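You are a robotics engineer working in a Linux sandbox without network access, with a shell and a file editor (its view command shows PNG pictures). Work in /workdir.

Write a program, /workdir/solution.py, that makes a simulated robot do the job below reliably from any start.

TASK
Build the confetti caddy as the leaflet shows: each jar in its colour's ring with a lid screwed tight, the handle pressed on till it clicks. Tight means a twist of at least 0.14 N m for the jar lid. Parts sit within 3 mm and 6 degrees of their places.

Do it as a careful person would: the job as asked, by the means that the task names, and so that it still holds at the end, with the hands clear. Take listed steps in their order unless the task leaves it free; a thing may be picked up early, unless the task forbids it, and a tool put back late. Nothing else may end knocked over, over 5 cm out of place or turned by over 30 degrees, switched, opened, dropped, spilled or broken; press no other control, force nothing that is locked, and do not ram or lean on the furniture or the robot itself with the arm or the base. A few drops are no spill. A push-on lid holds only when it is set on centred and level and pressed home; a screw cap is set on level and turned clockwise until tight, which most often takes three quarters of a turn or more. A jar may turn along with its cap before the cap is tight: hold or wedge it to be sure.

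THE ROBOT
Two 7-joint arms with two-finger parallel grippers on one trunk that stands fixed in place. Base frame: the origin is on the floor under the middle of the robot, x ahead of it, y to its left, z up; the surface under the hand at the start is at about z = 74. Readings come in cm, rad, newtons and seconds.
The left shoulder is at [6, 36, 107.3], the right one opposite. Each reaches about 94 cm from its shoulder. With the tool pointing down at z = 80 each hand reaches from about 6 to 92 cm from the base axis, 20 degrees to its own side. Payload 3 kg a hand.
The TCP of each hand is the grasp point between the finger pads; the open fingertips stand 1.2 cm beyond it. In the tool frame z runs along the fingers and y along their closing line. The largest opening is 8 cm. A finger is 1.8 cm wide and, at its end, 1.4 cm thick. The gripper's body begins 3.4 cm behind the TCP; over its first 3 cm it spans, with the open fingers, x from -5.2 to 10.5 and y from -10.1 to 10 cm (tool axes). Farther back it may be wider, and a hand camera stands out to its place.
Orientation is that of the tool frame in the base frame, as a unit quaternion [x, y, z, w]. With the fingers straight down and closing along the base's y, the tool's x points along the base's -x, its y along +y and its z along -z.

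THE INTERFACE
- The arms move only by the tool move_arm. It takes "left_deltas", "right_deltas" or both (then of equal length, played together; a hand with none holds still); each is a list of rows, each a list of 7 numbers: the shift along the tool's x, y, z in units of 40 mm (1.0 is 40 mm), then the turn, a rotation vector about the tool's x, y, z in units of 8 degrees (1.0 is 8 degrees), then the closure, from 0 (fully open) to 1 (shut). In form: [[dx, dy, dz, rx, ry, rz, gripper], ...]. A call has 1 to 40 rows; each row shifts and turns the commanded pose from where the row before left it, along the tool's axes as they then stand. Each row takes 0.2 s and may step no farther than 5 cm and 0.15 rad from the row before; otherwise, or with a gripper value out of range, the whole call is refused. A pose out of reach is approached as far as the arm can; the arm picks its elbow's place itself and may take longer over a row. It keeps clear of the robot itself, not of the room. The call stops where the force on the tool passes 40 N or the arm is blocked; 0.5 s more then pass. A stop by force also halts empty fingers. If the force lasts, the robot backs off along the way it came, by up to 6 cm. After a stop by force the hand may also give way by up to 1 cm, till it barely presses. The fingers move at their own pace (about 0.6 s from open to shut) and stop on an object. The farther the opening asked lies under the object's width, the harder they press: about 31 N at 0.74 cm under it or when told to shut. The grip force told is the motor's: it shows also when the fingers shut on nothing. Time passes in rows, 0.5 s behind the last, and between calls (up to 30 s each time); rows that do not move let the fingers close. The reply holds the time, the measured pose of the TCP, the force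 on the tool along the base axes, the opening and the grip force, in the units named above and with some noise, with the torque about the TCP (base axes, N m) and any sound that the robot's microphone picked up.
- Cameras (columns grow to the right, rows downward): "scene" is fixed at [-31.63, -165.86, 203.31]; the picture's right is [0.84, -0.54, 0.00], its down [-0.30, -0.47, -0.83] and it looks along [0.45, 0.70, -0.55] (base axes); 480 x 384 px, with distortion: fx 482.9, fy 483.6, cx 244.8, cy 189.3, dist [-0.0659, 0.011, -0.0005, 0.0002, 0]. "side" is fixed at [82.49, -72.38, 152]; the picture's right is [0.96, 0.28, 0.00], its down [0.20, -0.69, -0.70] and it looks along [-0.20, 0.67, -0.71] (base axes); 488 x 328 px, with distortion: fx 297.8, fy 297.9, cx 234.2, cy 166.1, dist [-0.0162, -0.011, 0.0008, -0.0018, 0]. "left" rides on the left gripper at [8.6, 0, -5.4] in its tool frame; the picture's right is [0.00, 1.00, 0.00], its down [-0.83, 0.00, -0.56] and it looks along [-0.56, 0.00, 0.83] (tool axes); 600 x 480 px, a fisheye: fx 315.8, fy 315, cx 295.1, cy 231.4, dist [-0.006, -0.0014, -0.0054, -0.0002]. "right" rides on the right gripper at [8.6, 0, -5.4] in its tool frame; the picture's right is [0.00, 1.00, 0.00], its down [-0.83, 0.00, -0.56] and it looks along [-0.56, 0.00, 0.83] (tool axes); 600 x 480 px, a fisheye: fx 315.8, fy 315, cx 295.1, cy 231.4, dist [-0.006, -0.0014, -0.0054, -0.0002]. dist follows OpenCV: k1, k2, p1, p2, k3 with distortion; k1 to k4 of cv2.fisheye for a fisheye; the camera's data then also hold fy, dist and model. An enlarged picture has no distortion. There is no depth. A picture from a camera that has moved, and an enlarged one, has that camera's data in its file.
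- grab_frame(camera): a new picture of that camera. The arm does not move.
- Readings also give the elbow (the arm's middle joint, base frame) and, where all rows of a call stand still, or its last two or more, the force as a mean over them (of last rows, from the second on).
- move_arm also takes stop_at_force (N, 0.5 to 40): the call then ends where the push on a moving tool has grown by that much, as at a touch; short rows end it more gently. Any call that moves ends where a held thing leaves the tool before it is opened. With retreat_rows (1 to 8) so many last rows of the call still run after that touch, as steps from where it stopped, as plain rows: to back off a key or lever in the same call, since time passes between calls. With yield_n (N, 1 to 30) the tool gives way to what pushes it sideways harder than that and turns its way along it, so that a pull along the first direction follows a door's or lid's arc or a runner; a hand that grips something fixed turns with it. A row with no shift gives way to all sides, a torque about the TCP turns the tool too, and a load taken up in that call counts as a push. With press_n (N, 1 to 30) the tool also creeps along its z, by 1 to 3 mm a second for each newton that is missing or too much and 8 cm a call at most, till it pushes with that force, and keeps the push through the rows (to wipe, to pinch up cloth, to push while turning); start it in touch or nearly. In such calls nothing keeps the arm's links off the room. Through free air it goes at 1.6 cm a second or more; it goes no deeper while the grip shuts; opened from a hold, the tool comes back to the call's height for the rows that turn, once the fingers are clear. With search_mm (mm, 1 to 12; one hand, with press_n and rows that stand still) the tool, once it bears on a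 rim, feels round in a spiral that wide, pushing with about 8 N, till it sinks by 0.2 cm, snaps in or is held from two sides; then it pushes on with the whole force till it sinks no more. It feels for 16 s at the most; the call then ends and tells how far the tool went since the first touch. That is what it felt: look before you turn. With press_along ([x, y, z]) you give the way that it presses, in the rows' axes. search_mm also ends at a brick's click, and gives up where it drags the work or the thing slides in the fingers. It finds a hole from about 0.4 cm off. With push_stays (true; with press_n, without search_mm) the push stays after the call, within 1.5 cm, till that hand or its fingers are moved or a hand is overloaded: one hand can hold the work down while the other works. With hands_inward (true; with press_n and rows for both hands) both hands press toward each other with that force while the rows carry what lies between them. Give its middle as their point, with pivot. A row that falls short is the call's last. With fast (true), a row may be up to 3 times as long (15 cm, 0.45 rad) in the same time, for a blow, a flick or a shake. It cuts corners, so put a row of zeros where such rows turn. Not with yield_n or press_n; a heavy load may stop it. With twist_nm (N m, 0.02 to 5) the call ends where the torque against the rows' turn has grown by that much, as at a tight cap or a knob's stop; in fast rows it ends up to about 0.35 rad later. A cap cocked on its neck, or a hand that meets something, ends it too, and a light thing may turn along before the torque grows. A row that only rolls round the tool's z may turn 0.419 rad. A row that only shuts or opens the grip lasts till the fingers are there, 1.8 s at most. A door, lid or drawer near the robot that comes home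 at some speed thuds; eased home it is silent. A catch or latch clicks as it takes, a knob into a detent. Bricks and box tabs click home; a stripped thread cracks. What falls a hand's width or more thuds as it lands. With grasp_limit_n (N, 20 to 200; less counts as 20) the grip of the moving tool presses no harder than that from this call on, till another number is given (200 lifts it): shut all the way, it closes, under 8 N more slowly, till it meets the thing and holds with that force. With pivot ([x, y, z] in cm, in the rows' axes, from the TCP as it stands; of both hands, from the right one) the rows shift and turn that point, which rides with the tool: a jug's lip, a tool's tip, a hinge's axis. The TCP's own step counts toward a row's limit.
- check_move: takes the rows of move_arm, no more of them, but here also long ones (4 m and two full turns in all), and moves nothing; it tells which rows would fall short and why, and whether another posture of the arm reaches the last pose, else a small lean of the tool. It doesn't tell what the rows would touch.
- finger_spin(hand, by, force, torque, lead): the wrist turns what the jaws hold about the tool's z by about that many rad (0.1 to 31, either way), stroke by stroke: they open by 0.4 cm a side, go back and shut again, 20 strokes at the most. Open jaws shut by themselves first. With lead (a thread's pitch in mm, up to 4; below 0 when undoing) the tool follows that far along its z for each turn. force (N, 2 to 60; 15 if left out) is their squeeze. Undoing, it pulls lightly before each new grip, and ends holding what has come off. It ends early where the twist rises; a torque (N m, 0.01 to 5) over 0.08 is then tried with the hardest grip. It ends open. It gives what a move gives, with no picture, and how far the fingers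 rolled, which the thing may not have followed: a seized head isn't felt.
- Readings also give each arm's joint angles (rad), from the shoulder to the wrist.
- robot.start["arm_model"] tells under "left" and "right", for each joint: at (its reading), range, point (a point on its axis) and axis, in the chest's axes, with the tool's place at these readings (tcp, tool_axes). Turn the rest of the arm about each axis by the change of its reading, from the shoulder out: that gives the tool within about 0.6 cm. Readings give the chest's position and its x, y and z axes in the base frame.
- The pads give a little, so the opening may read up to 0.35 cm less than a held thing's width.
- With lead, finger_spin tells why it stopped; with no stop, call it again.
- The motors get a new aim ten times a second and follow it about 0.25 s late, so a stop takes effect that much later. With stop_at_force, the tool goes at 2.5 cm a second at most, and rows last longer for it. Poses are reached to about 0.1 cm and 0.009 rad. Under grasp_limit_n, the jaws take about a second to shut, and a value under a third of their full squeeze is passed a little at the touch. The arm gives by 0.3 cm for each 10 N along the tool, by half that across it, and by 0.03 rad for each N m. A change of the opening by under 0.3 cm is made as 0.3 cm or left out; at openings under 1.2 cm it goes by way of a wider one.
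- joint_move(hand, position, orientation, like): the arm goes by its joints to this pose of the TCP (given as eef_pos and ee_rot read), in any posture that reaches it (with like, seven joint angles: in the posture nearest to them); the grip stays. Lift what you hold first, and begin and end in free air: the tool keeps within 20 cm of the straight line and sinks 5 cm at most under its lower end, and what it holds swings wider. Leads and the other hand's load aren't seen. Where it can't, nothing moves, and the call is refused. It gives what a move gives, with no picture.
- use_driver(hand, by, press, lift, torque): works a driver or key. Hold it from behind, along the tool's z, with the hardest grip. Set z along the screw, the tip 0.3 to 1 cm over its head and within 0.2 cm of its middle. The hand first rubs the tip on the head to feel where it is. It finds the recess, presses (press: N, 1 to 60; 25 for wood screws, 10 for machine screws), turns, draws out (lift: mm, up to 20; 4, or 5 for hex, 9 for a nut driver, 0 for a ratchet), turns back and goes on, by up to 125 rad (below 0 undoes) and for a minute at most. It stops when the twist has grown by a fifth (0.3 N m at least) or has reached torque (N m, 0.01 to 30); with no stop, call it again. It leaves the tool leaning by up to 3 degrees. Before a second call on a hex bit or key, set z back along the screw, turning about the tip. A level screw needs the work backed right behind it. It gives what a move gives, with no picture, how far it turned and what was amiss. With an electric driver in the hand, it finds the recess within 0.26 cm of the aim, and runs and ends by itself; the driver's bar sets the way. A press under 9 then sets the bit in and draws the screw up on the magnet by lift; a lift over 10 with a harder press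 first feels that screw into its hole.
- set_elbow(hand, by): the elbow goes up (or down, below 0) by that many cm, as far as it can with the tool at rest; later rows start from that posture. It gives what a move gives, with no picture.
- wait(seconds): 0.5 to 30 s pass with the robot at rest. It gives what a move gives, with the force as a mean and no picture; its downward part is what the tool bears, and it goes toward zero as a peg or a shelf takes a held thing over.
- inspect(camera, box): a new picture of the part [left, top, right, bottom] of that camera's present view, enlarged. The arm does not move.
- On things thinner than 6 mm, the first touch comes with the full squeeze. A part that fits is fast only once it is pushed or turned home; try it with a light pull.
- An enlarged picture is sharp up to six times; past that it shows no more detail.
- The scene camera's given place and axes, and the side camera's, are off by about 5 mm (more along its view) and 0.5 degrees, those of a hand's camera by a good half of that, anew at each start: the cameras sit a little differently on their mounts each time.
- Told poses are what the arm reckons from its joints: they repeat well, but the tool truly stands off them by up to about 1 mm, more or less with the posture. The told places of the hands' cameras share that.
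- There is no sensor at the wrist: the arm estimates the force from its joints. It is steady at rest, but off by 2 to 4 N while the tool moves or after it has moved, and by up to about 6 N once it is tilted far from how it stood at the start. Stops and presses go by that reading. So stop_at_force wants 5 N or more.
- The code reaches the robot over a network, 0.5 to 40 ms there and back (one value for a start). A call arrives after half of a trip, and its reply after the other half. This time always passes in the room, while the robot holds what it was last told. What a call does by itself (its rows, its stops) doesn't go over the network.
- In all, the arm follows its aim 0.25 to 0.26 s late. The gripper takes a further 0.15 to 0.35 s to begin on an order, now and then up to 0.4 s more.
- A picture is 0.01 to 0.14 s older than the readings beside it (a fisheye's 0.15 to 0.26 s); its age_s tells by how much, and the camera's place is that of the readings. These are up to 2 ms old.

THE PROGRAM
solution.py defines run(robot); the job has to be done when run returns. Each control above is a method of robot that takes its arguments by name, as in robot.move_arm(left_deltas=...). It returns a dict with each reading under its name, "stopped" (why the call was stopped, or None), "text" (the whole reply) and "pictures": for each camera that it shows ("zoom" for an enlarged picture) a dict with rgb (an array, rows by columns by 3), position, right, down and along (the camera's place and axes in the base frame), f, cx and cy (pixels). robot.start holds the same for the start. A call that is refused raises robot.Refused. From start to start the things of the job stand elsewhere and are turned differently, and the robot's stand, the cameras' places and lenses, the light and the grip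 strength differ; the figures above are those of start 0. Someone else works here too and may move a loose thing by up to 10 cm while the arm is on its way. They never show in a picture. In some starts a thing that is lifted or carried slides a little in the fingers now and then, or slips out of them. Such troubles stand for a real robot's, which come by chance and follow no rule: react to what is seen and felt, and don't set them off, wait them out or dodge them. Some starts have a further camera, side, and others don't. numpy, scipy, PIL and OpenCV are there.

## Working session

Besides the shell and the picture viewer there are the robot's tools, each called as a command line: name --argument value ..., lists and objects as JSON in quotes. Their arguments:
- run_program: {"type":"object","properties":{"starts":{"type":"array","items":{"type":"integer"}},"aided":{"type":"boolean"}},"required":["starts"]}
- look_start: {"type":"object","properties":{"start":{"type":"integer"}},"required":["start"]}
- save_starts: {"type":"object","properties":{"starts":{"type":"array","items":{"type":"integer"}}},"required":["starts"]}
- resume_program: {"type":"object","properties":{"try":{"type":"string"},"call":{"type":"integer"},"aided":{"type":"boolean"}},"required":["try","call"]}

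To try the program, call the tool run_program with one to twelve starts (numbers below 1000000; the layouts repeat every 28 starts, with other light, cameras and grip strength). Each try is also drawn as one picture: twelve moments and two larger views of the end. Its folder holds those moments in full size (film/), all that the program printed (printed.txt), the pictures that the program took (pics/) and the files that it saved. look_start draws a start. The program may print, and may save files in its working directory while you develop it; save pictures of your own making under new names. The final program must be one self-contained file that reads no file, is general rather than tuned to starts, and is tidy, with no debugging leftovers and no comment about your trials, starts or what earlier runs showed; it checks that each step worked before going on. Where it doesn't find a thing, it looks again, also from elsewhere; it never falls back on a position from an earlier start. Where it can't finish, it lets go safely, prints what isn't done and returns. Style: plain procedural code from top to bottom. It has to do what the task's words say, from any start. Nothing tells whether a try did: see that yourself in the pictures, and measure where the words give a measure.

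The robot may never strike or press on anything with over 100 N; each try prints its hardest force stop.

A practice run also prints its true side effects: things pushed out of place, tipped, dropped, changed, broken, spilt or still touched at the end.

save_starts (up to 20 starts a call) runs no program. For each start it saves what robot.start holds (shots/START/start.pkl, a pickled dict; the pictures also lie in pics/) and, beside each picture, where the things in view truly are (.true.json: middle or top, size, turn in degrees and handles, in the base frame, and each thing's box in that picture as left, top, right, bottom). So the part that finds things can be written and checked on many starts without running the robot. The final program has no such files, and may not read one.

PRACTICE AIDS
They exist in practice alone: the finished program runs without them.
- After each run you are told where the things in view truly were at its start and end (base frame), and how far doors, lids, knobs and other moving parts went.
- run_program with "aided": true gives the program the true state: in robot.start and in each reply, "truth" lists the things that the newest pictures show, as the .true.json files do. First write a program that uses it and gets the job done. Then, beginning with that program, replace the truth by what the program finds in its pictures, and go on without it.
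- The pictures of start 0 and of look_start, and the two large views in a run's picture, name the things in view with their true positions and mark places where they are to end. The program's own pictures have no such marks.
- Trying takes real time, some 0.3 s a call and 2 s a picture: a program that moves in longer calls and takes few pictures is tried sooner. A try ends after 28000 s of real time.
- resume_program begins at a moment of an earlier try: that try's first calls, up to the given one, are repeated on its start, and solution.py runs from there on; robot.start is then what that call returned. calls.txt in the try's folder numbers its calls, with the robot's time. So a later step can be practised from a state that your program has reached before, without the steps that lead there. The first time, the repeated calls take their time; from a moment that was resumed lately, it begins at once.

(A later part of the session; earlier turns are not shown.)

```bash
cd /workdir && ls && wc -l src/* && cat mk.sh && cat src/00_head.py src/30_arms.py
```

```text
__pycache__
exp
mk.sh
pics
runs
shots
solution.py
src
start0
tmp
  162 src/00_head.py
  270 src/10_vision.py
  211 src/20_find.py
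  135 src/30_arms.py
  244 src/40_plan.py
  141 src/50_survey.py
  243 src/60_handle.py
  198 src/70_job.py
   45 src/90_debug.py
 1649 total
#!/bin/bash
# mk.sh [extra files]: practice build; mk.sh final: build without the logging
if [ "$1" = final ]; then cat src/[0-7]*.py | grep -v '#dbg$' > solution.py; else cat src/*.py "$@" > solution.py; fi
python -m py_compile solution.py && wc -l solution.py
"""Builds the confetti caddy: pillars, well plate, jars, lids, scoop, pen and handle, in the leaflet's order.

Lengths are in cm, angles in rad unless a name or comment says degrees. A pose is (position, rotation matrix);
a turned part's z axis points to its upper end.
"""
import contextlib
import functools
import itertools

import cv2
import numpy as np
from scipy.optimize import differential_evolution, least_squares
from scipy.spatial.transform import Rotation

HANDS = ('left', 'right')
SIDE = {'left': 1, 'right': -1}
OTHER = {'left': 'right', 'right': 'left'}
UP = np.array([0., 0., 1.])
LEVEL = np.eye(3)
DOWN = np.diag([-1., 1., -1.])
SHOULDERS = {'left': np.array([6, 36, 107.3]), 'right': np.array([6, -36, 107.3])}
PARKED = {hand: (np.array([60., 54 * SIDE[hand], 99]), DOWN) for hand in HANDS}
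CAMERA_PLACE = np.array([8.6, 0, -5.4])
CAMERA_AXES = np.array([[0, 1, 0], [-.827, 0, -.562], [-.562, 0, .827]])

TABLE, MAT_TOP, BASE_TOP, POST_TOP = 74., 74.8, 76.6, 84.
SLABS = {'mat': (16.5, 43.5, MAT_TOP), 'base': (6.25, 12.5, BASE_TOP), 'rack': (1.5, 10.5, 76.), 'stand': (1.5, 5, 77.)}
# What stands behind the mat, from the mat's middle: (front, right end, left end, top). Two bins, and the leaflet in steps.
BACKDROP = [(18.3, -90, -24.6, 82.3), (19.8, 25, 90, 82.3), *[(21.5 + 1.1 * i, -90, 90, 76 + 2 * i) for i in range(10)],
            (32.5, -90, 90, 130)]
PILLAR_HOLES = [(4.5, -9.8), (4.5, 9.8), (-4.5, -10.7), (-4.5, 10.7)]
TOOL_HOLES = {'pen': (0, -10.6), 'scoop': (0, 10.6)}
RINGS = {'pink': (3.4, 6.2), 'blue': (3.4, 0), 'green': (3.4, -6.2),
         'white': (-3.4, 6.2), 'gold': (-3.4, 0), 'silver': (-3.4, -6.2)}

# What the cameras see of each turned part: (radius, height) from its lower end to its upper end.
LOOKS = {name: np.array(profile, float) for name, profile in {
    'pillar': [(0, -2.4), (.25, -2.4), (.39, -2.15), (.39, -1.5), (.8, -1.5), (.8, 1.5), (.39, 1.5), (.39, 2.15),
               (.25, 2.4), (0, 2.4)],
    'jar': [(0, -4.28), (1.87, -4.28), (1.9, -3.16), (1.91, 1.44), (1.8, 3.1), (1.37, 3.54), (1.37, 4.13), (0, 4.13)],
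    'closed jar': [(0, -4.28), (1.87, -4.28), (1.9, -3.16), (1.91, 1.44), (1.8, 3.1), (1.69, 3.5), (1.6, 4.8), (0, 4.8)],
    'lid': [(0, -.68), (1.69, -.68), (1.6, .62), (0, .62)],
    'scoop': [(0, -5.2), (.55, -5.2), (.55, 2), (1.05, 2.9), (1.05, 5.2), (.92, 5.2), (.92, 3), (0, 3)],
    'pen': [(0, -5.6), (.58, -5.6), (.58, 3.9), (.5, 3.9), (.1, 5.6), (0, 5.6)],
    'post': [(0, -1.8), (.4, -1.8), (.4, -.25), (.28, 0), (0, 0)],
    'handle': [(0, -2), (.42, -2), (.42, -3.97), (1.1, -3.97), (1.1, -2.22), (.8, -1.55), (.8, 1.18), (1.5, 1.84),
               (1.5, 3.48), (1.3, 3.73), (.6, 4.08), (0, 4.08)]}.items()}

# Weakens changes of brightness against changes of colour, so that shadows count for less.
SHADELESS = (np.eye(3) - .6 / 3).astype(np.float32)
# Tints (see tint) as they differ from that of the base's wood, and which of them each kind of part shows.
TINTS = {'mat': (-.3, .49), 'table': (-.11, .15), 'wood': (.03, -.08), 'white': (-.17, .35), 'gold': (.08, -1.15),
         'pink': (.22, .52), 'blue': (-.5, .9), 'green': (-.7, -.1), 'orange': (.55, -1.3), 'purple': (.6, 1.3)}
LENGTHS = {'pillar': 4.8, 'jar': 8.8, 'closed jar': 9.2, 'lid': 1.4, 'scoop': 10.4, 'pen': 11.2, 'handle': 8.2}

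# The room that each part takes, as cylinders: (radius, from height, to height).
BULK = {'pillar': [(.8, -1.5, 1.5), (.39, -2.4, 2.4)], 'jar': [(1.9, -4.4, 3.1), (1.7, 3.1, 3.3), (1.5, 3.3, 4.4)],
        'closed jar': [(1.9, -4.4, 3.1), (1.7, 3.1, 4.85)],
        'lid': [(1.7, -.7, .7)], 'scoop': [(.55, -5.2, 2.4), (1.05, 2.9, 5.2)], 'pen': [(.58, -5.6, 5.6)],
        'handle': [(1.1, -4, -2.1), (.8, -2.1, 1.6), (1.5, 1.8, 3.55), (1.1, 3.55, 4.05)], 'plate': [(1.1, 0, 2.2)]}
# Where each part can be gripped: (height of the pads' middle, width, steepest slant in degrees, cost).
BODY_GRIPS = [(1.5, 3.8, 135, 2), (-1, 3.8, 135, 2), (-3, 3.8, 135, 3), (-3.8, 3.8, 135, 4)]
GRIPS = {'pillar': [(.85, 1.6, 30, 0), (.4, 1.6, 135, .3)],
         'jar': [(4.35, 3, 7.5, 0), (4.5, 3, 22.5, .1), (4.7, 3, 52.5, .3), *BODY_GRIPS],
         'closed jar': [(4.65, 3.4, 7.5, 0), (4.85, 3.4, 22.5, .3), (5, 3.4, 52.5, 1), *BODY_GRIPS],
         'lid': [(.5, 3.4, 7.5, 0), (.7, 3.4, 22.5, .3), (.85, 3.4, 30, 1)],
         'scoop': [(4.2, 2.1, 112.5, 0)], 'pen': [(3, 1.16, 112.5, 0), (3.6, 1.16, 45, .5)],
         'handle': [(2.75, 3, 135, 0), (0, 1.6, 135, .5), (-3, 2.2, 135, 1.5)],
         'plate': [(1.3, 2.2, 7.5, 0), (1.55, 2.2, 30, .2)]}
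# Where a lying part can be gripped at a pinch: (height, leeway of that, width, slant either way, turn about the fingers).
TIGHT_GRIPS = {'pillar': [(0, 1.5, 1.6, 45, 0), (2.7, .15, .8, 30, 0), (-2.7, .15, .8, 30, 0), (0, .6, 4.8, 8, 90)],
               'jar': [(-.8, 3.3, 3.8, 45, 0)], 'closed jar': [(-.8, 3.3, 3.8, 45, 0)], 'pen': [(-1, 4, 1.16, 45, 0)],
               'scoop': [(-1.8, 3, 1.1, 45, 0), (4.2, .6, 2.1, 45, 0)], 'lid': [(0, .3, 3.4, 60, 0)],
               'handle': [(2.75, .8, 3, 45, 0), (-.2, .4, 1.6, 45, 0), (-3.3, .5, 2.2, 45, 0)]}
LYING = {'pillar': 90, 'jar': 90, 'closed jar': 90, 'handle': 86, 'scoop': 86, 'pen': 90}
AROUND = np.arange(24) * np.pi / 12
PLAY = 1.2
REGRASP = 4
LID_ON_JAR = 4.15

# The seats, in the leaflet's order: (what fits, place on the base, height of the seated part, depth, what marks it).
SEATS = {**{f'pillar {i + 1}': ('pillar', place, 78.1, .9, 'pin hole') for i, place in enumerate(PILLAR_HOLES)},
         'well plate': ('plate', (0, 0), 80.2, 4.4, 'pins'),
         **{f'{colour} jar': ('jar', place, 81., 3.7, 'ring') for colour, place in RINGS.items()},
         **{f'{colour} lid': ('lid', place, 85.5, .7, 'jar') for colour, place in RINGS.items()},
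         'scoop': ('scoop', TOOL_HOLES['scoop'], 80.8, 4.6, 'tool hole'),
         'pen': ('pen', TOOL_HOLES['pen'], 81.2, 4.6, 'tool hole'),
         'handle': ('handle', (0, 0), 86.4, 1.6, 'post')}
MARK_HEIGHTS = {'pin hole': 0, 'ring': 3.6, 'tool hole': 3.6, 'jar': 4.4, 'post': 7.2}

# The loose parts besides the well plate: (kind, tints, number).
STOCK = [('scoop', ('orange',), 1), ('pen', ('purple', 'pink'), 1), ('jar', ('pink',), 1), ('jar', ('blue',), 1),
         ('jar', ('green',), 1), ('jar', ('gold', 'wood'), 1), ('jar', ('white',), 2), ('lid', ('white',), 6),
         ('handle', ('wood',), 1), ('pillar', ('wood',), 4)]

mounts = {hand: np.zeros(6) for hand in HANDS}
readings = {}
scene = {}
parts = []
lidded = set()
loads = {}
sounds = []
closures = {hand: 0. for hand in HANDS}


class Trouble(Exception):
    """Something is not as it should be; the job goes on after a new look at everything."""


# ---------------------------------------------------------------- geometry

def unit(v):
    return v / (np.linalg.norm(v, axis=-1, keepdims=True) + 1e-12)


def turn(vector):
    return Rotation.from_rotvec(vector).as_matrix()


def compose(a, b):
    return a[0] + a[1] @ b[0], a[1] @ b[1]


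def invert(pose):
    return -pose[1].T @ pose[0], pose[1].T


def heading(angle):
    return np.array([np.cos(angle), np.sin(angle), 0])


def tipped(tilt, bearing):
    """The rotation that leans the upward axis by tilt toward a bearing."""
    return turn(tilt * np.cross(UP, heading(bearing)))


def swing(start, end):
    """The shortest turn from one direction to another, as a rotation vector."""
    return unit(np.cross(start, end)) * np.arccos(np.clip(start @ end, -1, 1))


def tilt_of(pose):
    return np.arccos(np.clip(pose[1][2, 2], -1, 1))


def hand_boxes(width):
    """The gripper as boxes (lowest corner, highest corner) in the tool frame; the first six are the fingers."""
    fingers = [(.9, 1.4, -.65, 1.15), (1, 2, -1.6, -.65), (1.05, 2.6, -3.4, -1.6)]
    boxes = [[(-x, min(s * width / 2, s * (width / 2 + thick)), low), (x, max(s * width / 2, s * (width / 2 + thick)), high)]
             for x, thick, low, high in fingers for s in (-1, 1)]
    boxes += [[(-1.6, -10.3, -4.8), (1.6, 10.3, -3.4)], [(-2, -10.3, -11.3), (2, 10.3, -4.8)],
              [(-5.2, -1.6, -10.5), (-2, 1.6, -4.3)], [(7.3, -1.5, -8.3), (10.7, 1.5, -4.5)],
              [(2, -1, -10), (7.5, 1, -6.5)]]
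    return np.array(boxes, float)


def box_points(low, high, spacing):
    axes = [np.linspace(a, b, int((b - a) / spacing) + 2) for a, b in zip(low, high)]
    points = np.stack(np.meshgrid(*axes), -1).reshape(-1, 3)
    return points[((points == low) | (points == high)).any(1)]


# ---------------------------------------------------------------- moving the arms

def tool_pose(hand):
    return np.array(readings[hand + '_eef_pos'], float), Rotation.from_quat(readings[hand + '_ee_rot']).as_matrix()


def pointing(yaw, tilt=0, bearing=0):
    """A tool orientation: straight down and rolled by yaw, then tilted so that the fingers point toward a bearing."""
    return tipped(-tilt, bearing) @ turn(UP * yaw) @ DOWN


def raised(pose, height):
    return pose[0] + UP * height, pose[1]


def posture(hand, p, R):
    """For tool poses: how far the arm is stretched, whether its wrist can take them, the wrist's place and the forearm's way."""
    dot = lambda a, b: (a * b).sum(-1, keepdims=True)
    along, shoulder = R[..., 2], SHOULDERS[hand]
    outward = unit(p - 20.7 * along - shoulder)
    offset = -unit(outward - dot(outward, along) * along)
    for _ in range(8):
        wrist = p - 20.7 * along + 8.8 * offset
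        stretch, way = np.linalg.norm(wrist - shoulder, axis=-1, keepdims=True), unit(wrist - shoulder)
        bend = np.arccos(np.clip((stretch ** 2 + 39.3 ** 2 - 32.7 ** 2) / (2 * stretch * 39.3), -1, 1)) + .21
        forearm = np.cos(bend) * way - np.sin(bend) * unit(UP - way[..., 2:] * way)
        offset = unit(offset - unit(forearm - dot(forearm, along) * along))
    roll = -SIDE[hand] * np.arctan2(dot(np.cross(offset, R[..., 0]), along), dot(offset, R[..., 0]))
    roll = (roll + 1.25 * np.pi) % (2 * np.pi) - np.pi
    easy = (np.abs(roll) < 2.65) & (dot(forearm, along) < .95) & (dot(offset, outward * [1, 1, 0]) < 0) & (stretch > 26)
    return stretch[..., 0], easy[..., 0], wrist, forearm


def within_reach(hand, pose, limit=71.8):
    """A tool pose, drawn toward the shoulder as far as the arm's length demands."""
    p, R = pose
    while (excess := posture(hand, p, R)[0] - limit) > 0:
        p = p + (excess + .02) * unit((SHOULDERS[hand] - p) * [1, 1, 0])
    return p, R


def tilt_and_yaw(hand, pose):
    """Splits an orientation into tilt and yaw; the yaw wraps round where the wrist's roll ends."""
    p, R = pose
    tilt = swing(-UP, R[:, 2])
    level = turn(-tilt) @ R
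    middle = np.arctan2(*(p - SHOULDERS[hand])[1::-1]) - SIDE[hand] * np.pi / 4
    return np.append(tilt, (np.arctan2(-level[1, 0], -level[0, 0]) - middle + np.pi) % (2 * np.pi) - np.pi + middle)


def line(hand, start, end, step=4.5):
    """The poses along a straight move that starts and ends gently."""
    a, b = tilt_and_yaw(hand, start), tilt_and_yaw(hand, end)
    steps = max(np.linalg.norm(end[0] - start[0]) / step, (np.linalg.norm((b - a)[:3]) + abs((b - a)[3])) / .14)
    count = int(1.25 * steps) + 1
    shares = np.cumsum(np.minimum(np.minimum(np.arange(count) + 1, count - np.arange(count)), max(count / 5, 1)))
    between = lambda t: (start[0] + (end[0] - start[0]) * t, turn((a + (b - a) * t)[:3]) @ pointing((a + (b - a) * t)[3]))
    return [within_reach(hand, between(t)) for t in shares / shares[-1]]


def rows_for(hand, path):
    poses = [tool_pose(hand), *path]
    steps = [compose(invert(a), b) for a, b in zip(poses, poses[1:])]
    return [[*(p / 4).tolist(), *(Rotation.from_matrix(R).as_rotvec(degrees=True) / 8).tolist(), closures[hand]]
            for p, R in steps]


def play(robot, paths, **options):
    """Takes the hands along their paths; tells why they were stopped, if they were."""
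    count = max(len(path) for path in paths.values())
    rows = {hand: rows_for(hand, path + path[-1:] * (count - len(path))) for hand, path in paths.items()}
    for first in range(0, count, 40):
        readings.update(robot.move_arm(**{hand + '_deltas': rows[hand][first:first + 40] for hand in rows}, **options))
        sounds.append(str(readings.pop('heard', '')))
        log_move(paths, options)  #dbg
        if readings['stopped']:
            break
    return readings['stopped']


def move(robot, **routes):
    """Moves the hands through free air by way of the given poses."""
    paths, routes = {}, {hand: [within_reach(hand, pose) for pose in route] for hand, route in routes.items()}
    for hand, route in routes.items():
        paths[hand] = []
        for start, end in zip([tool_pose(hand), *route], route):
            paths[hand] += line(hand, start, end) + [end]
    stopped = play(robot, paths)
    for hand, route in routes.items():
        if not stopped and .3 < np.linalg.norm(route[-1][0] - tool_pose(hand)[0]) < 3:
            stopped = play(robot, {hand: line(hand, tool_pose(hand), route[-1])})
        p, R = compose(invert(route[-1]), tool_pose(hand))
        if stopped or np.linalg.norm(p) > 1.2 or Rotation.from_matrix(R).magnitude() > .08:
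            raise Trouble(f'the {hand} arm did not get to its aim: {str(stopped or "it fell short")[:90]}')


def raise_elbow(robot, hand):
    """Keeps the shoulder from drifting into a flipped posture, in which the arm cannot reach across."""
    if abs(readings[hand + '_joint angles'][2]) > .6:
        readings.update(robot.set_elbow(hand=hand, by=20))


def feel(robot, hand, end, force, step=.4):
    """Moves slowly toward a pose until the tool meets something; tells whether it did."""
    return bool(play(robot, {hand: line(hand, tool_pose(hand), end, step)}, stop_at_force=force))


def press(robot, hand, force, path=None, **options):
    """Pushes straight down with a steady force, at rest or along a path."""
    pose = tool_pose(hand)
    return play(robot, {hand: path or [pose] * 8}, press_n=force, press_along=(-pose[1][2]).tolist(), **options)


def set_grip(robot, hand, width, **options):
    closures[hand] = float(np.clip(1 - width / 8, 0, 1))
    play(robot, {hand: [tool_pose(hand)]}, **options)
    return readings[hand + '_gripper_width']


def wide_view(robot, hand):
    return make_view(robot.grab_frame(camera=hand)['pictures'][hand], hand, readings[hand + '_gripper_width'])


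def close_view(robot, hand, point, radius):
    """An enlarged picture of what lies within a radius of a point."""
    lens, (p, R) = robot.start['pictures'][hand], tool_pose(hand)
    camera = dict(eye=p + R @ CAMERA_PLACE, axes=CAMERA_AXES @ R.T, f=(lens['f'], lens['f']),
                  middle=(lens['cx'], lens['cy']), fisheye=lens['dist'].tolist())
    size = np.array(lens['rgb'].shape[1::-1])
    half = np.clip(lens['f'] * np.arctan(radius / np.linalg.norm(point - camera['eye'])), 50, size.min() / 2 - 5)
    middle = np.clip(project(camera, point), half, size - half)
    box = [int(x) for x in (*(middle - half), *(middle + half))]
    return make_view(robot.inspect(camera=hand, box=box)['pictures']['zoom'], hand, readings[hand + '_gripper_width'])
```

```bash
cd /workdir && cat src/40_plan.py
```

```text
# ---------------------------------------------------------------- keeping clear of things

def block(pose, half_x, half_y, radius, top):
    """An obstacle: a rounded rectangle that reaches from the floor up to top."""
    return [*pose[0][:2], np.arctan2(pose[1][1, 0], pose[1][0, 0]), half_x, half_y, radius, top]


def backdrop():
    """The bins and the leaflet, which stand behind the place where the mat was first seen."""
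    middles = [compose(scene['first mat'], (np.array([front + 31, (right + left) / 2, 0]), LEVEL)) for front, right, left, _ in BACKDROP]
    return [block(middle, 30, (left - right) / 2 - 1, 1, top) for middle, (_, right, left, top) in zip(middles, BACKDROP)]


def obstacles(*skipped):
    blocks = [block(scene['mat'], 200, 200, 0, TABLE), block(scene['base'], 0, 0, .7, POST_TOP), *backdrop()]
    blocks += [block(pose, half_x, half_y, .2, pose[0][2]) for pose, half_x, half_y in slabs(*skipped)]
    for part in others(*skipped):
        p, R = part['pose']
        for radius, low, high in BULK[part['kind']]:
            ends = p + np.outer([low, high], R[:, 2])
            run = (ends[1] - ends[0])[:2]
            flat = (ends.mean(0), turn(UP * np.arctan2(run[1], run[0])))
            top = ends[:, 2].max() + radius * np.hypot(*R[:2, 2])
            rounding = radius * abs(R[2, 2])
            blocks.append(block(flat, np.hypot(*run) / 2, radius - rounding, rounding + .3, top + .05))
    return np.array(blocks, np.float32)


def distances(points, blocks):
    """How far each point is from the nearest obstacle."""
    x, y, yaw, half_x, half_y, radius, top = np.asarray(blocks, np.float32).T
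    dx, dy, dz = (points[..., i, None].astype(np.float32) - c for i, c in enumerate((x, y, top)))
    signed = lambda a, b: np.hypot(np.maximum(a, 0), np.maximum(b, 0)) + np.minimum(np.maximum(a, b), 0)
    flat = signed(np.abs(dx * np.cos(yaw) + dy * np.sin(yaw)) - half_x, np.abs(dy * np.cos(yaw) - dx * np.sin(yaw)) - half_y)
    return signed(flat - radius, dz).min(-1)


@functools.cache
def hand_points(width):
    """Points on the gripper in the tool frame, and the room that each of them needs."""
    boxes = hand_boxes(width)
    fingers = np.vstack([box_points(low, high, .8) for low, high in boxes[:6]])
    body = np.vstack([*(box_points(low, high, 1.5) for low, high in boxes[6:]),
                      *(circle_edges(0, 0, z, 4.4)[:, :3] for z in (-10.5, -12.5, -14.5, -17))])
    return np.vstack([fingers, body]), np.repeat([.15, .5], [len(fingers), len(body)])


def room(hand, tool, points, needs, blocks):
    """How much more room than they need the gripper, its load and the arm have at a tool pose."""
    _, _, wrist, forearm = posture(hand, *tool)
    arm = np.array([tool[0] - 20.7 * tool[1][:, 2], wrist, wrist - 10 * forearm, wrist - 20 * forearm])
    return min((distances(tool[0] + points @ tool[1].T, blocks) - needs).min(), distances(arm, blocks).min() - 7)


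def travel(robot, hand, goal):
    """Goes up, across above everything in the way, and down to a tool pose."""
    raise_elbow(robot, hand)
    points, needs = hand_points(max(readings[hand + '_gripper_width'], 8 * (1 - closures[hand])))
    load = loads.get(hand)
    if load:
        carried = load['grasp'][0] + surface(load['kind']) @ load['grasp'][1].T
        points, needs = np.vstack([points, carried]), np.append(needs, np.full(len(carried), .5))
    blocks, start = obstacles(*loads.values()), tool_pose(hand)
    for level, back in itertools.product(np.arange(max(start[0][2], goal[0][2]), 125, 2), (0, 8)):
        tops = [(np.array([p[0] - b, p[1], level]), R) for (p, R), b in ((start, 0), (start, back), (goal, back), (goal, 0))]
        if all(room(hand, pose, points, needs, blocks) > 1.2 for pose in line(hand, tops[1], tops[2], 2)):
            route = [*tops, goal]
            return move(robot, **{hand: [b for a, b in zip([start, *route], route) if b is goal or not np.allclose(a[0], b[0])
                                         or not np.allclose(a[1], b[1])]})
    raise Trouble(f'no free way for the {hand} hand')


def park(robot, hand):
    if np.linalg.norm(tool_pose(hand)[0] - PARKED[hand][0]) > 3:
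        travel(robot, hand, PARKED[hand])


# ---------------------------------------------------------------- choosing grasps

def held_at(height, pitch, shy):
    """A part's pose in the tool frame: gripped at a height, slanted by pitch, and with the pads shy of its axis."""
    R = turn([0, pitch, 0]) @ DOWN
    return UP * .25 - height * R[:, 2] + shy * np.sign(R[2, 0]) * R[:, 0], R


def clashes(kind, grasp, width):
    """Whether a held part would reach into the gripper."""
    boxes = hand_boxes(width + .1) + np.repeat([0, .3], [6, 5])[:, None, None] * [[-1], [1]]
    placed = (grasp[0] + surface(kind) @ grasp[1].T)[:, None]
    return ((placed > boxes[:, 0]) & (placed < boxes[:, 1])).all(2).any()


def centred(grasp):
    """A part's pose in the tool frame once the fingers have shut on it and lined it up."""
    p, R = grasp
    kept = [1, 0, 1] if abs(R[1, 2]) < .7 else [0, 1, 0]
    return p * [1, 0, 1], turn(swing(R[:, 2], unit(R[:, 2] * kept))) @ R


def grasps(kind):
    """The usual ways to hold a part: its pose in the tool frame, the width gripped, the fingers' play, the hold's drawback."""
    found = []
    for height, width, steepest, penalty in GRIPS[kind]:
        for pitch in np.radians(np.arange(-steepest, steepest + 1, 7.5)):
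            # The fingertips must not reach past the underside of a lying part.
            shy = max(0, .9 * (abs(np.sin(pitch)) + abs(np.cos(pitch))) - width / 2 + .27) * (abs(pitch) > .7)
            found.append(dict(grasp=held_at(height, pitch, shy), width=width, play=PLAY, penalty=penalty + shy))
    return [way for way in found if not clashes(kind, way['grasp'], way['width'])]


def opening(kind, pose, way):
    """How wide the fingers open to come or go; they have to pass the knob of a standing handle."""
    return max(way['width'], 3 * (kind == 'handle' and tilt_of(pose) < .5)) + way['play']


def tool_choices(pose, grasp, turns=AROUND):
    """The tool poses all round a part's axis that hold it in a given way."""
    p, R = pose
    if abs(R[2, 2]) < .995:
        R = tipped(tilt_of(pose), np.arctan2(R[1, 2], R[0, 2])) @ turn(UP * np.arctan2(R[1, 2], R[0, 2]))
    R = R @ turn(turns[:, None] * UP) @ grasp[1].T
    return p - R @ grasp[0], R


def near_blocks(part, point, *more):
    blocks = np.vstack([obstacles(part), *more])
    return blocks[[distances(point, [b]) < 25 for b in blocks]]


def shortfalls(hand, places, Rs, blocks):
    """By how much tool poses lie beyond what an arm can do (below 0 if it can), and how awkward they are for it."""
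    stretch, easy, wrist, _ = posture(hand, places, Rs)
    tilts = np.arccos(np.clip(-Rs[:, 2, 2], -1, 1))
    beyond = np.max([stretch - 71.6, 5 * (tilts - 1.2), -27 - places[:, 1] * SIDE[hand], 7 - distances(wrist, blocks),
                     np.where(easy, -1, 2)], 0)
    return beyond, 3 * tilts ** 2 + 3 * Rs[:, 2, 1] ** 2 + .2 * (1 + Rs[:, 0, 0]) + np.maximum(0, stretch - 67) ** 3 / 20


def grasp_costs(part, pose, ways, more_blocks=()):
    """How awkward it is to hold a part at a pose: by hand, way of holding, and turn round the part's axis."""
    blocks, back = near_blocks(part, pose[0], *more_blocks), backdrop()
    costs = np.full((2, len(ways), len(AROUND)), np.inf)
    for g, way in enumerate(ways):
        places, Rs = tool_choices(pose, way['grasp'])
        points, needs = hand_points(opening(part['kind'], pose, way))
        beyond, awkward = np.swapaxes([shortfalls(hand, places, Rs, blocks) for hand in HANDS], 0, 1)
        for a in np.flatnonzero(beyond.min(0) < 0):
            placed = places[a] + points @ Rs[a].T
            if placed[:, 2].min() > TABLE and (spare := distances(placed, blocks) - needs).min() >= 0:
                cost = way['penalty'] + max(0, 2 - distances(placed, back).min()) ** 2 + 4 * max(0, .15 - spare.min())
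                cost += 2 * max(0, 1 - spare[placed[:, 2] > pose[0][2] - .3].min()) ** 2
                costs[:, g, a] = np.where(beyond[:, a] < 0, cost + awkward[:, a], np.inf)
    return costs


def tight_grasps(part):
    """Searches finely for ways to take a lying part out of a tight spot: with less play, shallow, askew, or by both ends."""
    kind, pose, blocks = part['kind'], part['pose'], near_blocks(part, part['pose'][0])

    def way_for(x, grip, side):
        (height, leeway, width, slant, across), (shift, pitch, roll, skew, shy) = grip, x
        p, R = held_at(height + leeway * shift, side * np.radians(90 + slant * pitch), shy * (.3 + width / 8))
        grasp = turn(UP * skew) @ (p - UP * .25) + UP * .25, turn(UP * (skew + np.radians(across))) @ R @ turn(UP * (side * np.pi / 2 + roll))
        return dict(grasp=grasp, width=width, play=round(.7 + 2.2 * abs(skew), 1), penalty=3 + shy + abs(skew) * LENGTHS[kind])

    def badness(x, hand, grip, side):
        way = way_for(x, grip, side)
        places, Rs = tool_choices(pose, way['grasp'], AROUND[:1])
        points, needs = hand_points(opening(kind, pose, way))
        beyond, awkward = shortfalls(hand, places, Rs, blocks)
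        spare = min((distances(places[0] + points @ Rs[0].T, blocks) - needs).min(), -beyond[0], .4)
        return way['penalty'] + min(awkward[0], 9) - 30 * spare + 50 * clashes(kind, centred(way['grasp']), way['width'])

    limits, hands = [(-1, 1), (-1, 1), (-1.1, 1.1), (-.4, .4), (0, 1)], [hand for hand in HANDS if pose[0][1] * SIDE[hand] > -8]
    improve = lambda *choice: differential_evolution(badness, limits, choice, maxiter=30, popsize=6, seed=0, polish=False).x
    return [way_for(improve(hand, grip, side), grip, side) for hand, grip, side in itertools.product(hands, TIGHT_GRIPS[kind], (-1, 1))]


def rests_for(part, lying):
    """Free places where a part can be put down to be taken up again in another way, or by the other hand."""
    kind, blocks = part['kind'], obstacles(part)
    spots = scene['base'][0] + np.array([(x, y, 0) for x in (-15.5, -11) for y in range(-24, 25, 4)]) @ scene['base'][1].T
    free = np.minimum(distances(spots * [1, 1, 0] + UP * 75.2, blocks[blocks[:, 6] > 75]), 8) - np.abs(spots[:, 1]) / 20
    chosen = []
    for spot in spots[np.argsort(-free)]:
        if len(chosen) < 4 and all(np.linalg.norm(spot - other) > 5 + 2 * len(chosen) for other in chosen):
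            chosen.append(spot)
    if lying:
        attitudes = [tipped(np.radians(LYING[kind]), bearing) for bearing in np.arange(8) * np.pi / 4] if kind in LYING else []
    else:
        attitudes = [LEVEL] * (kind in ('jar', 'closed jar', 'lid', 'handle'))
    poses = [(resting(kind, spot, R), R) for spot in chosen for R in attitudes]
    rests = [dict(pose=pose, depth=0, mark=None) for pose in poses
             if distances(pose[0] + surface(kind) @ pose[1].T, blocks[blocks[:, 6] > 75]).min() > 1]
    holes = [seat_for(name) for name in SEATS if kind == SEATS[name][0] == 'pillar' and not lying and not part_in(name)]
    return rests + holes


def stop_costs(part, stop, ways):
    """The grasp costs at a seat or a rest. The handle goes onto its post only in an upright grip, where it cannot swivel."""
    ways = [dict(way, grasp=centred(way['grasp'])) for way in ways]
    slanted = np.array([stop['mark'] == 'post' and way['grasp'][1][2, 2] > -.96 for way in ways])
    return np.where(slanted[:, None], np.inf, grasp_costs(part, stop['pose'], ways))


def plan(part, goals):
    """The next move that brings a part toward one of its goals, by way of three rests at most. None if there is no way."""
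    ways = grasps(part['kind'])
    over_turns = lambda costs: costs if part['kind'] == 'plate' else costs.min(2, keepdims=True)
    starts = [part['pose']] + [(part['pose'][0], part['pose'][1] @ DOWN)] * (part['kind'] == 'pillar')
    firsts = [grasp_costs(part, pose, ways) for pose in starts]
    if goals and np.min(firsts) > 7 and .7 < tilt_of(part['pose']) < 2.4:
        ways += tight_grasps(part)
        firsts = [grasp_costs(part, pose, ways) for pose in starts]
    stops, tables, best = [], [], (np.inf,)
    for stage in range(3 if goals and np.isfinite(firsts).any() else 0):
        more = rests_for(part, lying=stage == 2) if stage else goals
        stops, tables = stops + more, tables + [stop_costs(part, stop, ways) for stop in more]
        links = np.array([[(over_turns(a) + over_turns(b)).min() + REGRASP for b in tables] for a in tables])
        onward = np.where(np.arange(len(stops)) < len(goals), 0, np.inf)
        for _ in range(3):
            onward = np.minimum(onward, (links + onward).min(1))
        for start, first in zip(starts, firsts):
            for stop, table, rest in zip(stops, tables, onward):
                total = over_turns(first) + over_turns(table) + rest
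                if total.min() < best[0]:
                    best = total.min(), np.unravel_index(total.argmin(), total.shape), start, first, stop, table
        if best[0] < REGRASP * (1 + 2 * stage):
            break
    if np.isinf(best[0]):
        return None
    cost, (h, g, a), start, first, stop, table = best
    grasp, plate = ways[g]['grasp'], part['kind'] == 'plate'
    take = tool_choices(start, grasp)[1][a if plate else first[h, g].argmin()]
    gives = tool_choices(stop['pose'], centred(grasp))[1]
    return dict(ways[g], cost=cost, hand=HANDS[h], grasp=(grasp[0], take.T @ start[1]), start=start, stop=stop,
                take=take, give=gives[a if plate else table[h, g].argmin()], arc=gives[free_arc(table[h, g])])


def free_arc(costs):
    """The longest clockwise run of turns round a part's axis that are all nearly as good as the best one."""
    free, count = costs < costs.min() + 3, len(costs)
    runs = [list(itertools.takewhile(lambda i: free[i], np.arange(first, first - count, -1) % count)) for first in range(count)]
    return max(runs, key=len)
```

```bash
cd /workdir && cat src/50_survey.py src/90_debug.py
```

```text
# ---------------------------------------------------------------- looking round

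def sweep(robot, middle, rows, sides, height):
    """Takes pictures with both hands at each distance ahead (rows) and to the side."""
    views = []
    for i, side in enumerate(sides):
        for x in rows[::(-1) ** i]:
            for hand in HANDS:
                raise_elbow(robot, hand)
            move(robot, **{hand: [(np.array([x, middle + SIDE[hand] * side, height]), DOWN)] for hand in HANDS})
            views += [wide_view(robot, hand) for hand in HANDS]
    return views


def find_base(views, mat):
    yaws = np.arctan2(mat[1][1, 0], mat[1][0, 0]) + np.radians(np.arange(-30, 31, 3))
    base, _ = find_slab('base', views, mat[0], 17, 44, yaws)
    base = lock_on('base', base, best_views(views, base[0], 4), 2, .25, turn(np.arange(-.3, .31, .02)[:, None] * UP))
    return fit('base', base, best_views(views, base[0], 4), [.4, .4, .05, 0, 0, .02])


def find_work(robot, shift):
    """Finds the mat and the base, and measures the cameras' mounts by looking at the base from several sides."""
    views = sweep(robot, shift, [44, 56], [17], 105)
    mat, _ = find_slab('mat', views, np.array([65, 0]), 45, 75, np.radians(np.arange(-12, 13, 2)))
    base = find_base(views, mat)
    if match('base', base, views) < .3:
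        raise Trouble('the base is not in sight')
    scene.update({'mat': mat, 'first mat': mat, 'base': base})
    for hand in HANDS:
        park(robot, OTHER[hand])
        for yaw, tilt, back, height in (-90, 10, 2, 99), (-20, 25, 16, 95), (50, 0, 4, 99):
            yaw, tilt, bearing = np.radians([yaw * SIDE[hand], tilt, -25 * SIDE[hand]])
            pose = base[0] * [1, 1, 0] + height * UP - back * heading(yaw), pointing(yaw, tilt, bearing)
            move(robot, **{hand: [within_reach(hand, pose, 70)]})
            views += [close_view(robot, hand, base[0], 14), wide_view(robot, hand)]
    base, count = calibrate(views, calibrate(views, base)[0])
    if count < 3:
        raise Trouble("the base's holes do not show")
    mat = lock_on('mat', mat, views, 2, .25, turn(np.arange(-.06, .061, .01)[:, None] * UP))
    scene['base'], scene['first mat'] = base, fit('mat', mat, views, [1, 1, 0, 0, 0, .01])
    scene['wood'] = {hand: tints_at([view for view in views if view['hand'] == hand],
                                    base[0] + flat_grid(0, 5, 11, 1).reshape(-1, 3) @ base[1].T) for hand in HANDS}


def track_caddy(views, reach):
    """Measures anew where the base lies, or the plate on it; the seated parts go with it. Tells how well it matches."""
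    plate = part_in('well plate')
    kind, pose = ('plate', plate['pose']) if plate else ('base', scene['base'])
    views = [unobstructed(view, kind, pose[0]) for view in views]
    found = pose
    for wide, step, turns in [(reach, .3, np.arange(-12, 13) * .025)] * (reach > 2) + [(min(reach, 2), .15, np.arange(-5, 6) * .012)]:
        found = lock_on(kind, found, views, wide, step, turn(turns[:, None] * UP))
    found = fit(kind, found, views, [.2, .2, .15, 0, 0, .015], .25)
    quality = match(kind, found, views)
    note('caddy', kind=kind, before=pose, pose=found, quality=quality, seen=share_seen(kind, found, views[0]))  #dbg
    if quality > .3:
        scene['base'] = raised(found, scene['base'][0][2] - pose[0][2])
        for part in parts:
            part['pose'] = seat_for(part['seat'])['pose'] if part['seat'] else part['pose']
    return quality


def find_fixtures(views):
    """Measures anew where the caddy, the mat and the pillars' rack lie."""
    near = best_views(views, scene['base'][0], 4)
    if track_caddy(near, 2) < .55 and track_caddy(near, 11) < .3:
        raise Trouble('the caddy is not where it was')
    mat = lock_on('mat', scene['mat'], views, 11, .4, turn(np.arange(-.24, .25, .015)[:, None] * UP))
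    mat = fit('mat', mat, views, [1, 1, 0, 0, 0, .02], .6)
    if 'stand' in scene:
        scene['stand'] = compose(mat, compose(invert(scene['mat']), scene['stand']))
    scene['mat'] = mat
    yaws = np.arctan2(mat[1][1, 0], mat[1][0, 0]) + np.radians(np.arange(-6, 7, 3))
    scene['rack'], _ = find_slab('rack', views, mat[0], 14, 41, yaws)


def refit(part, views):
    """Measures a resting part's pose anew; tells how well it matches the pictures."""
    kind, (p, R) = part['kind'], part['pose']
    views = [unobstructed(view, kind, p, part) for view in views]
    if kind == 'plate':
        pose = fit(kind, lock_on(kind, (p, R), views, .6), views, [.2, .2, .05, .005, .005, .02], .3)
    else:
        pose = fit(kind, lock_on(kind, (p, R), views, .5, .1), views, [.15, .15, .06, .06, .06, .06], .25)
        if tilt_of(pose) < .08 and tilt_of((p, R)) < .2:
            pose = fit(kind, (np.append(pose[0][:2], p[2]), turn(swing(R[:, 2], UP)) @ R), views, [.2, .2, .04, 0, 0, 0], .2)
    part['pose'] = pose
    quality = match(kind, pose, views)
    note('refit', kind=kind, before=(p, R), pose=pose, quality=quality, seen=share_seen(kind, pose, views[-1]))  #dbg
    return quality


def check_seats(views):
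    """Measures the seated parts anew. One that is off its seat counts as loose again; one that is gone is forgotten."""
    covered = ('plate', 'pillar') if part_in('well plate') else ()
    for part in [part for part in parts if part['seat'] and part['kind'] not in covered]:
        near = best_views(views, part['pose'][0], 6)
        if 'jar' in part['kind'] and not part.get('fast'):
            clear = [unobstructed(view, 'jar', part['pose'][0], part) for view in near]
            part['kind'] = settle('jar', part['colours'], part['pose'], clear)[1]
        if refit(part, near) < .2:
            parts[:] = others(part)
        elif sits_in(part, part['seat']):
            part['pose'] = seat_for(part['seat'])['pose']
        else:
            part['seat'] = None


def survey(robot):
    """Looks over the whole work surface and finds all loose parts anew; from further places, too, if some are missing."""
    for hand in HANDS:
        park(robot, hand)
        set_grip(robot, hand, 8)
    x, y, _ = scene['base'][0]
    parts[:], views = [part for part in parts if part['seat']], []
    for ahead, sides in (0, [40, 17]), (-4, [28, 46]), (2, [34, 14]):
        views += sweep(robot, y, [max(x - 28 + ahead, 38), x - 16 + ahead, x - 4 + ahead], sides, 97)
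        find_fixtures(views)
        check_seats(views)
        if not count_of('plate', ()):
            find_plate(views)
        for kind, colours, count in STOCK:
            find_parts(kind, colours, count, views)
        if count_of('plate', ()) and all(count_of(kind, colours) >= count for kind, colours, count in STOCK):
            break
    name_jars(views)
    for part, name in itertools.product(parts, SEATS):
        if part['name'] in (name, 'pillar') and SEATS[name][0] in part['kind'] and sits_in(part, name):
            part.update(seat=name, pose=seat_for(name)['pose'])
    tools = [part['pose'][0] for part in parts if part['kind'] in TOOL_HOLES and not part['seat'] and tilt_of(part['pose']) < .2]
    if len(tools) == 2 and np.linalg.norm(tools[0] - tools[1]) < 7:
        yaw = np.arctan2(*(tools[0] - tools[1])[1::-1]) + np.pi / 2
        scene['stand'] = np.append(np.mean(tools, 0)[:2], SLABS['stand'][2]), turn(UP * yaw)
    if 'stand' in scene:
        near = best_views(views, scene['stand'][0], 6)
        stand = lock_on('stand', scene['stand'], near, 1, .15, turn(np.arange(-8, 9)[:, None] * .03 * UP))
        scene['stand'] = fit('stand', stand, near, [.2, .2, 0, 0, 0, .03])
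    note('survey', scene=scene, parts=parts, mounts=mounts, views=len(views))  #dbg


import pickle, time, traceback, copy
LOG, NOTES, COUNT = [], [], dict(calls=0, pictures=0)


def note(tag, **data):
    NOTES.append(copy.deepcopy(dict(data, tag=tag, time=readings.get('time'), call=COUNT['calls'], picture=COUNT['pictures'], truth=COUNT.get('truth'))))
    if tag in ('done', 'trouble', 'survey'):
        pickle.dump(NOTES, open('notes.pkl', 'wb'))
    if tag in ('done', 'survey'):
        pickle.dump(dict(scene=scene, parts=parts, mounts=mounts, lidded=lidded, closures=closures), open('state%d.pkl' % COUNT['calls'], 'wb'))


def log_move(paths, options):
    NOTES.append(dict(tag='move', call=COUNT['calls'], time=readings['time'], options=options, stopped=readings['stopped'], text=readings['text'],
                      ends={h: p[-1] for h, p in paths.items()}, tools={h: tool_pose(h) for h in paths}))


class Watched:
    def __init__(self, robot):
        self.robot, self.start, self.Refused = robot, robot.start, robot.Refused

    def __getattr__(self, name):
        def call(**arguments):
            COUNT['calls'] += 1
            reply = getattr(self.robot, name)(**arguments)
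            if reply.get('pictures'):
                COUNT['pictures'] += 1
                COUNT['truth'] = [(t['name'], t.get('centre'), t.get('yaw'), t.get('tilt')) for t in reply.get('truth', [])]
            return reply
        return call


plain_run = run


def run(robot):
    began = time.time()
    try:
        plain_run(Watched(robot))
    except Exception:
        print(*[l for l in traceback.format_exc().splitlines() if "File" in l][-3:], traceback.format_exc().splitlines()[-1])
    pickle.dump(NOTES, open('notes.pkl', 'wb'))
    print('sim %.0f real %.0f calls %d' % (readings['time'], time.time() - began, COUNT['calls']))
```

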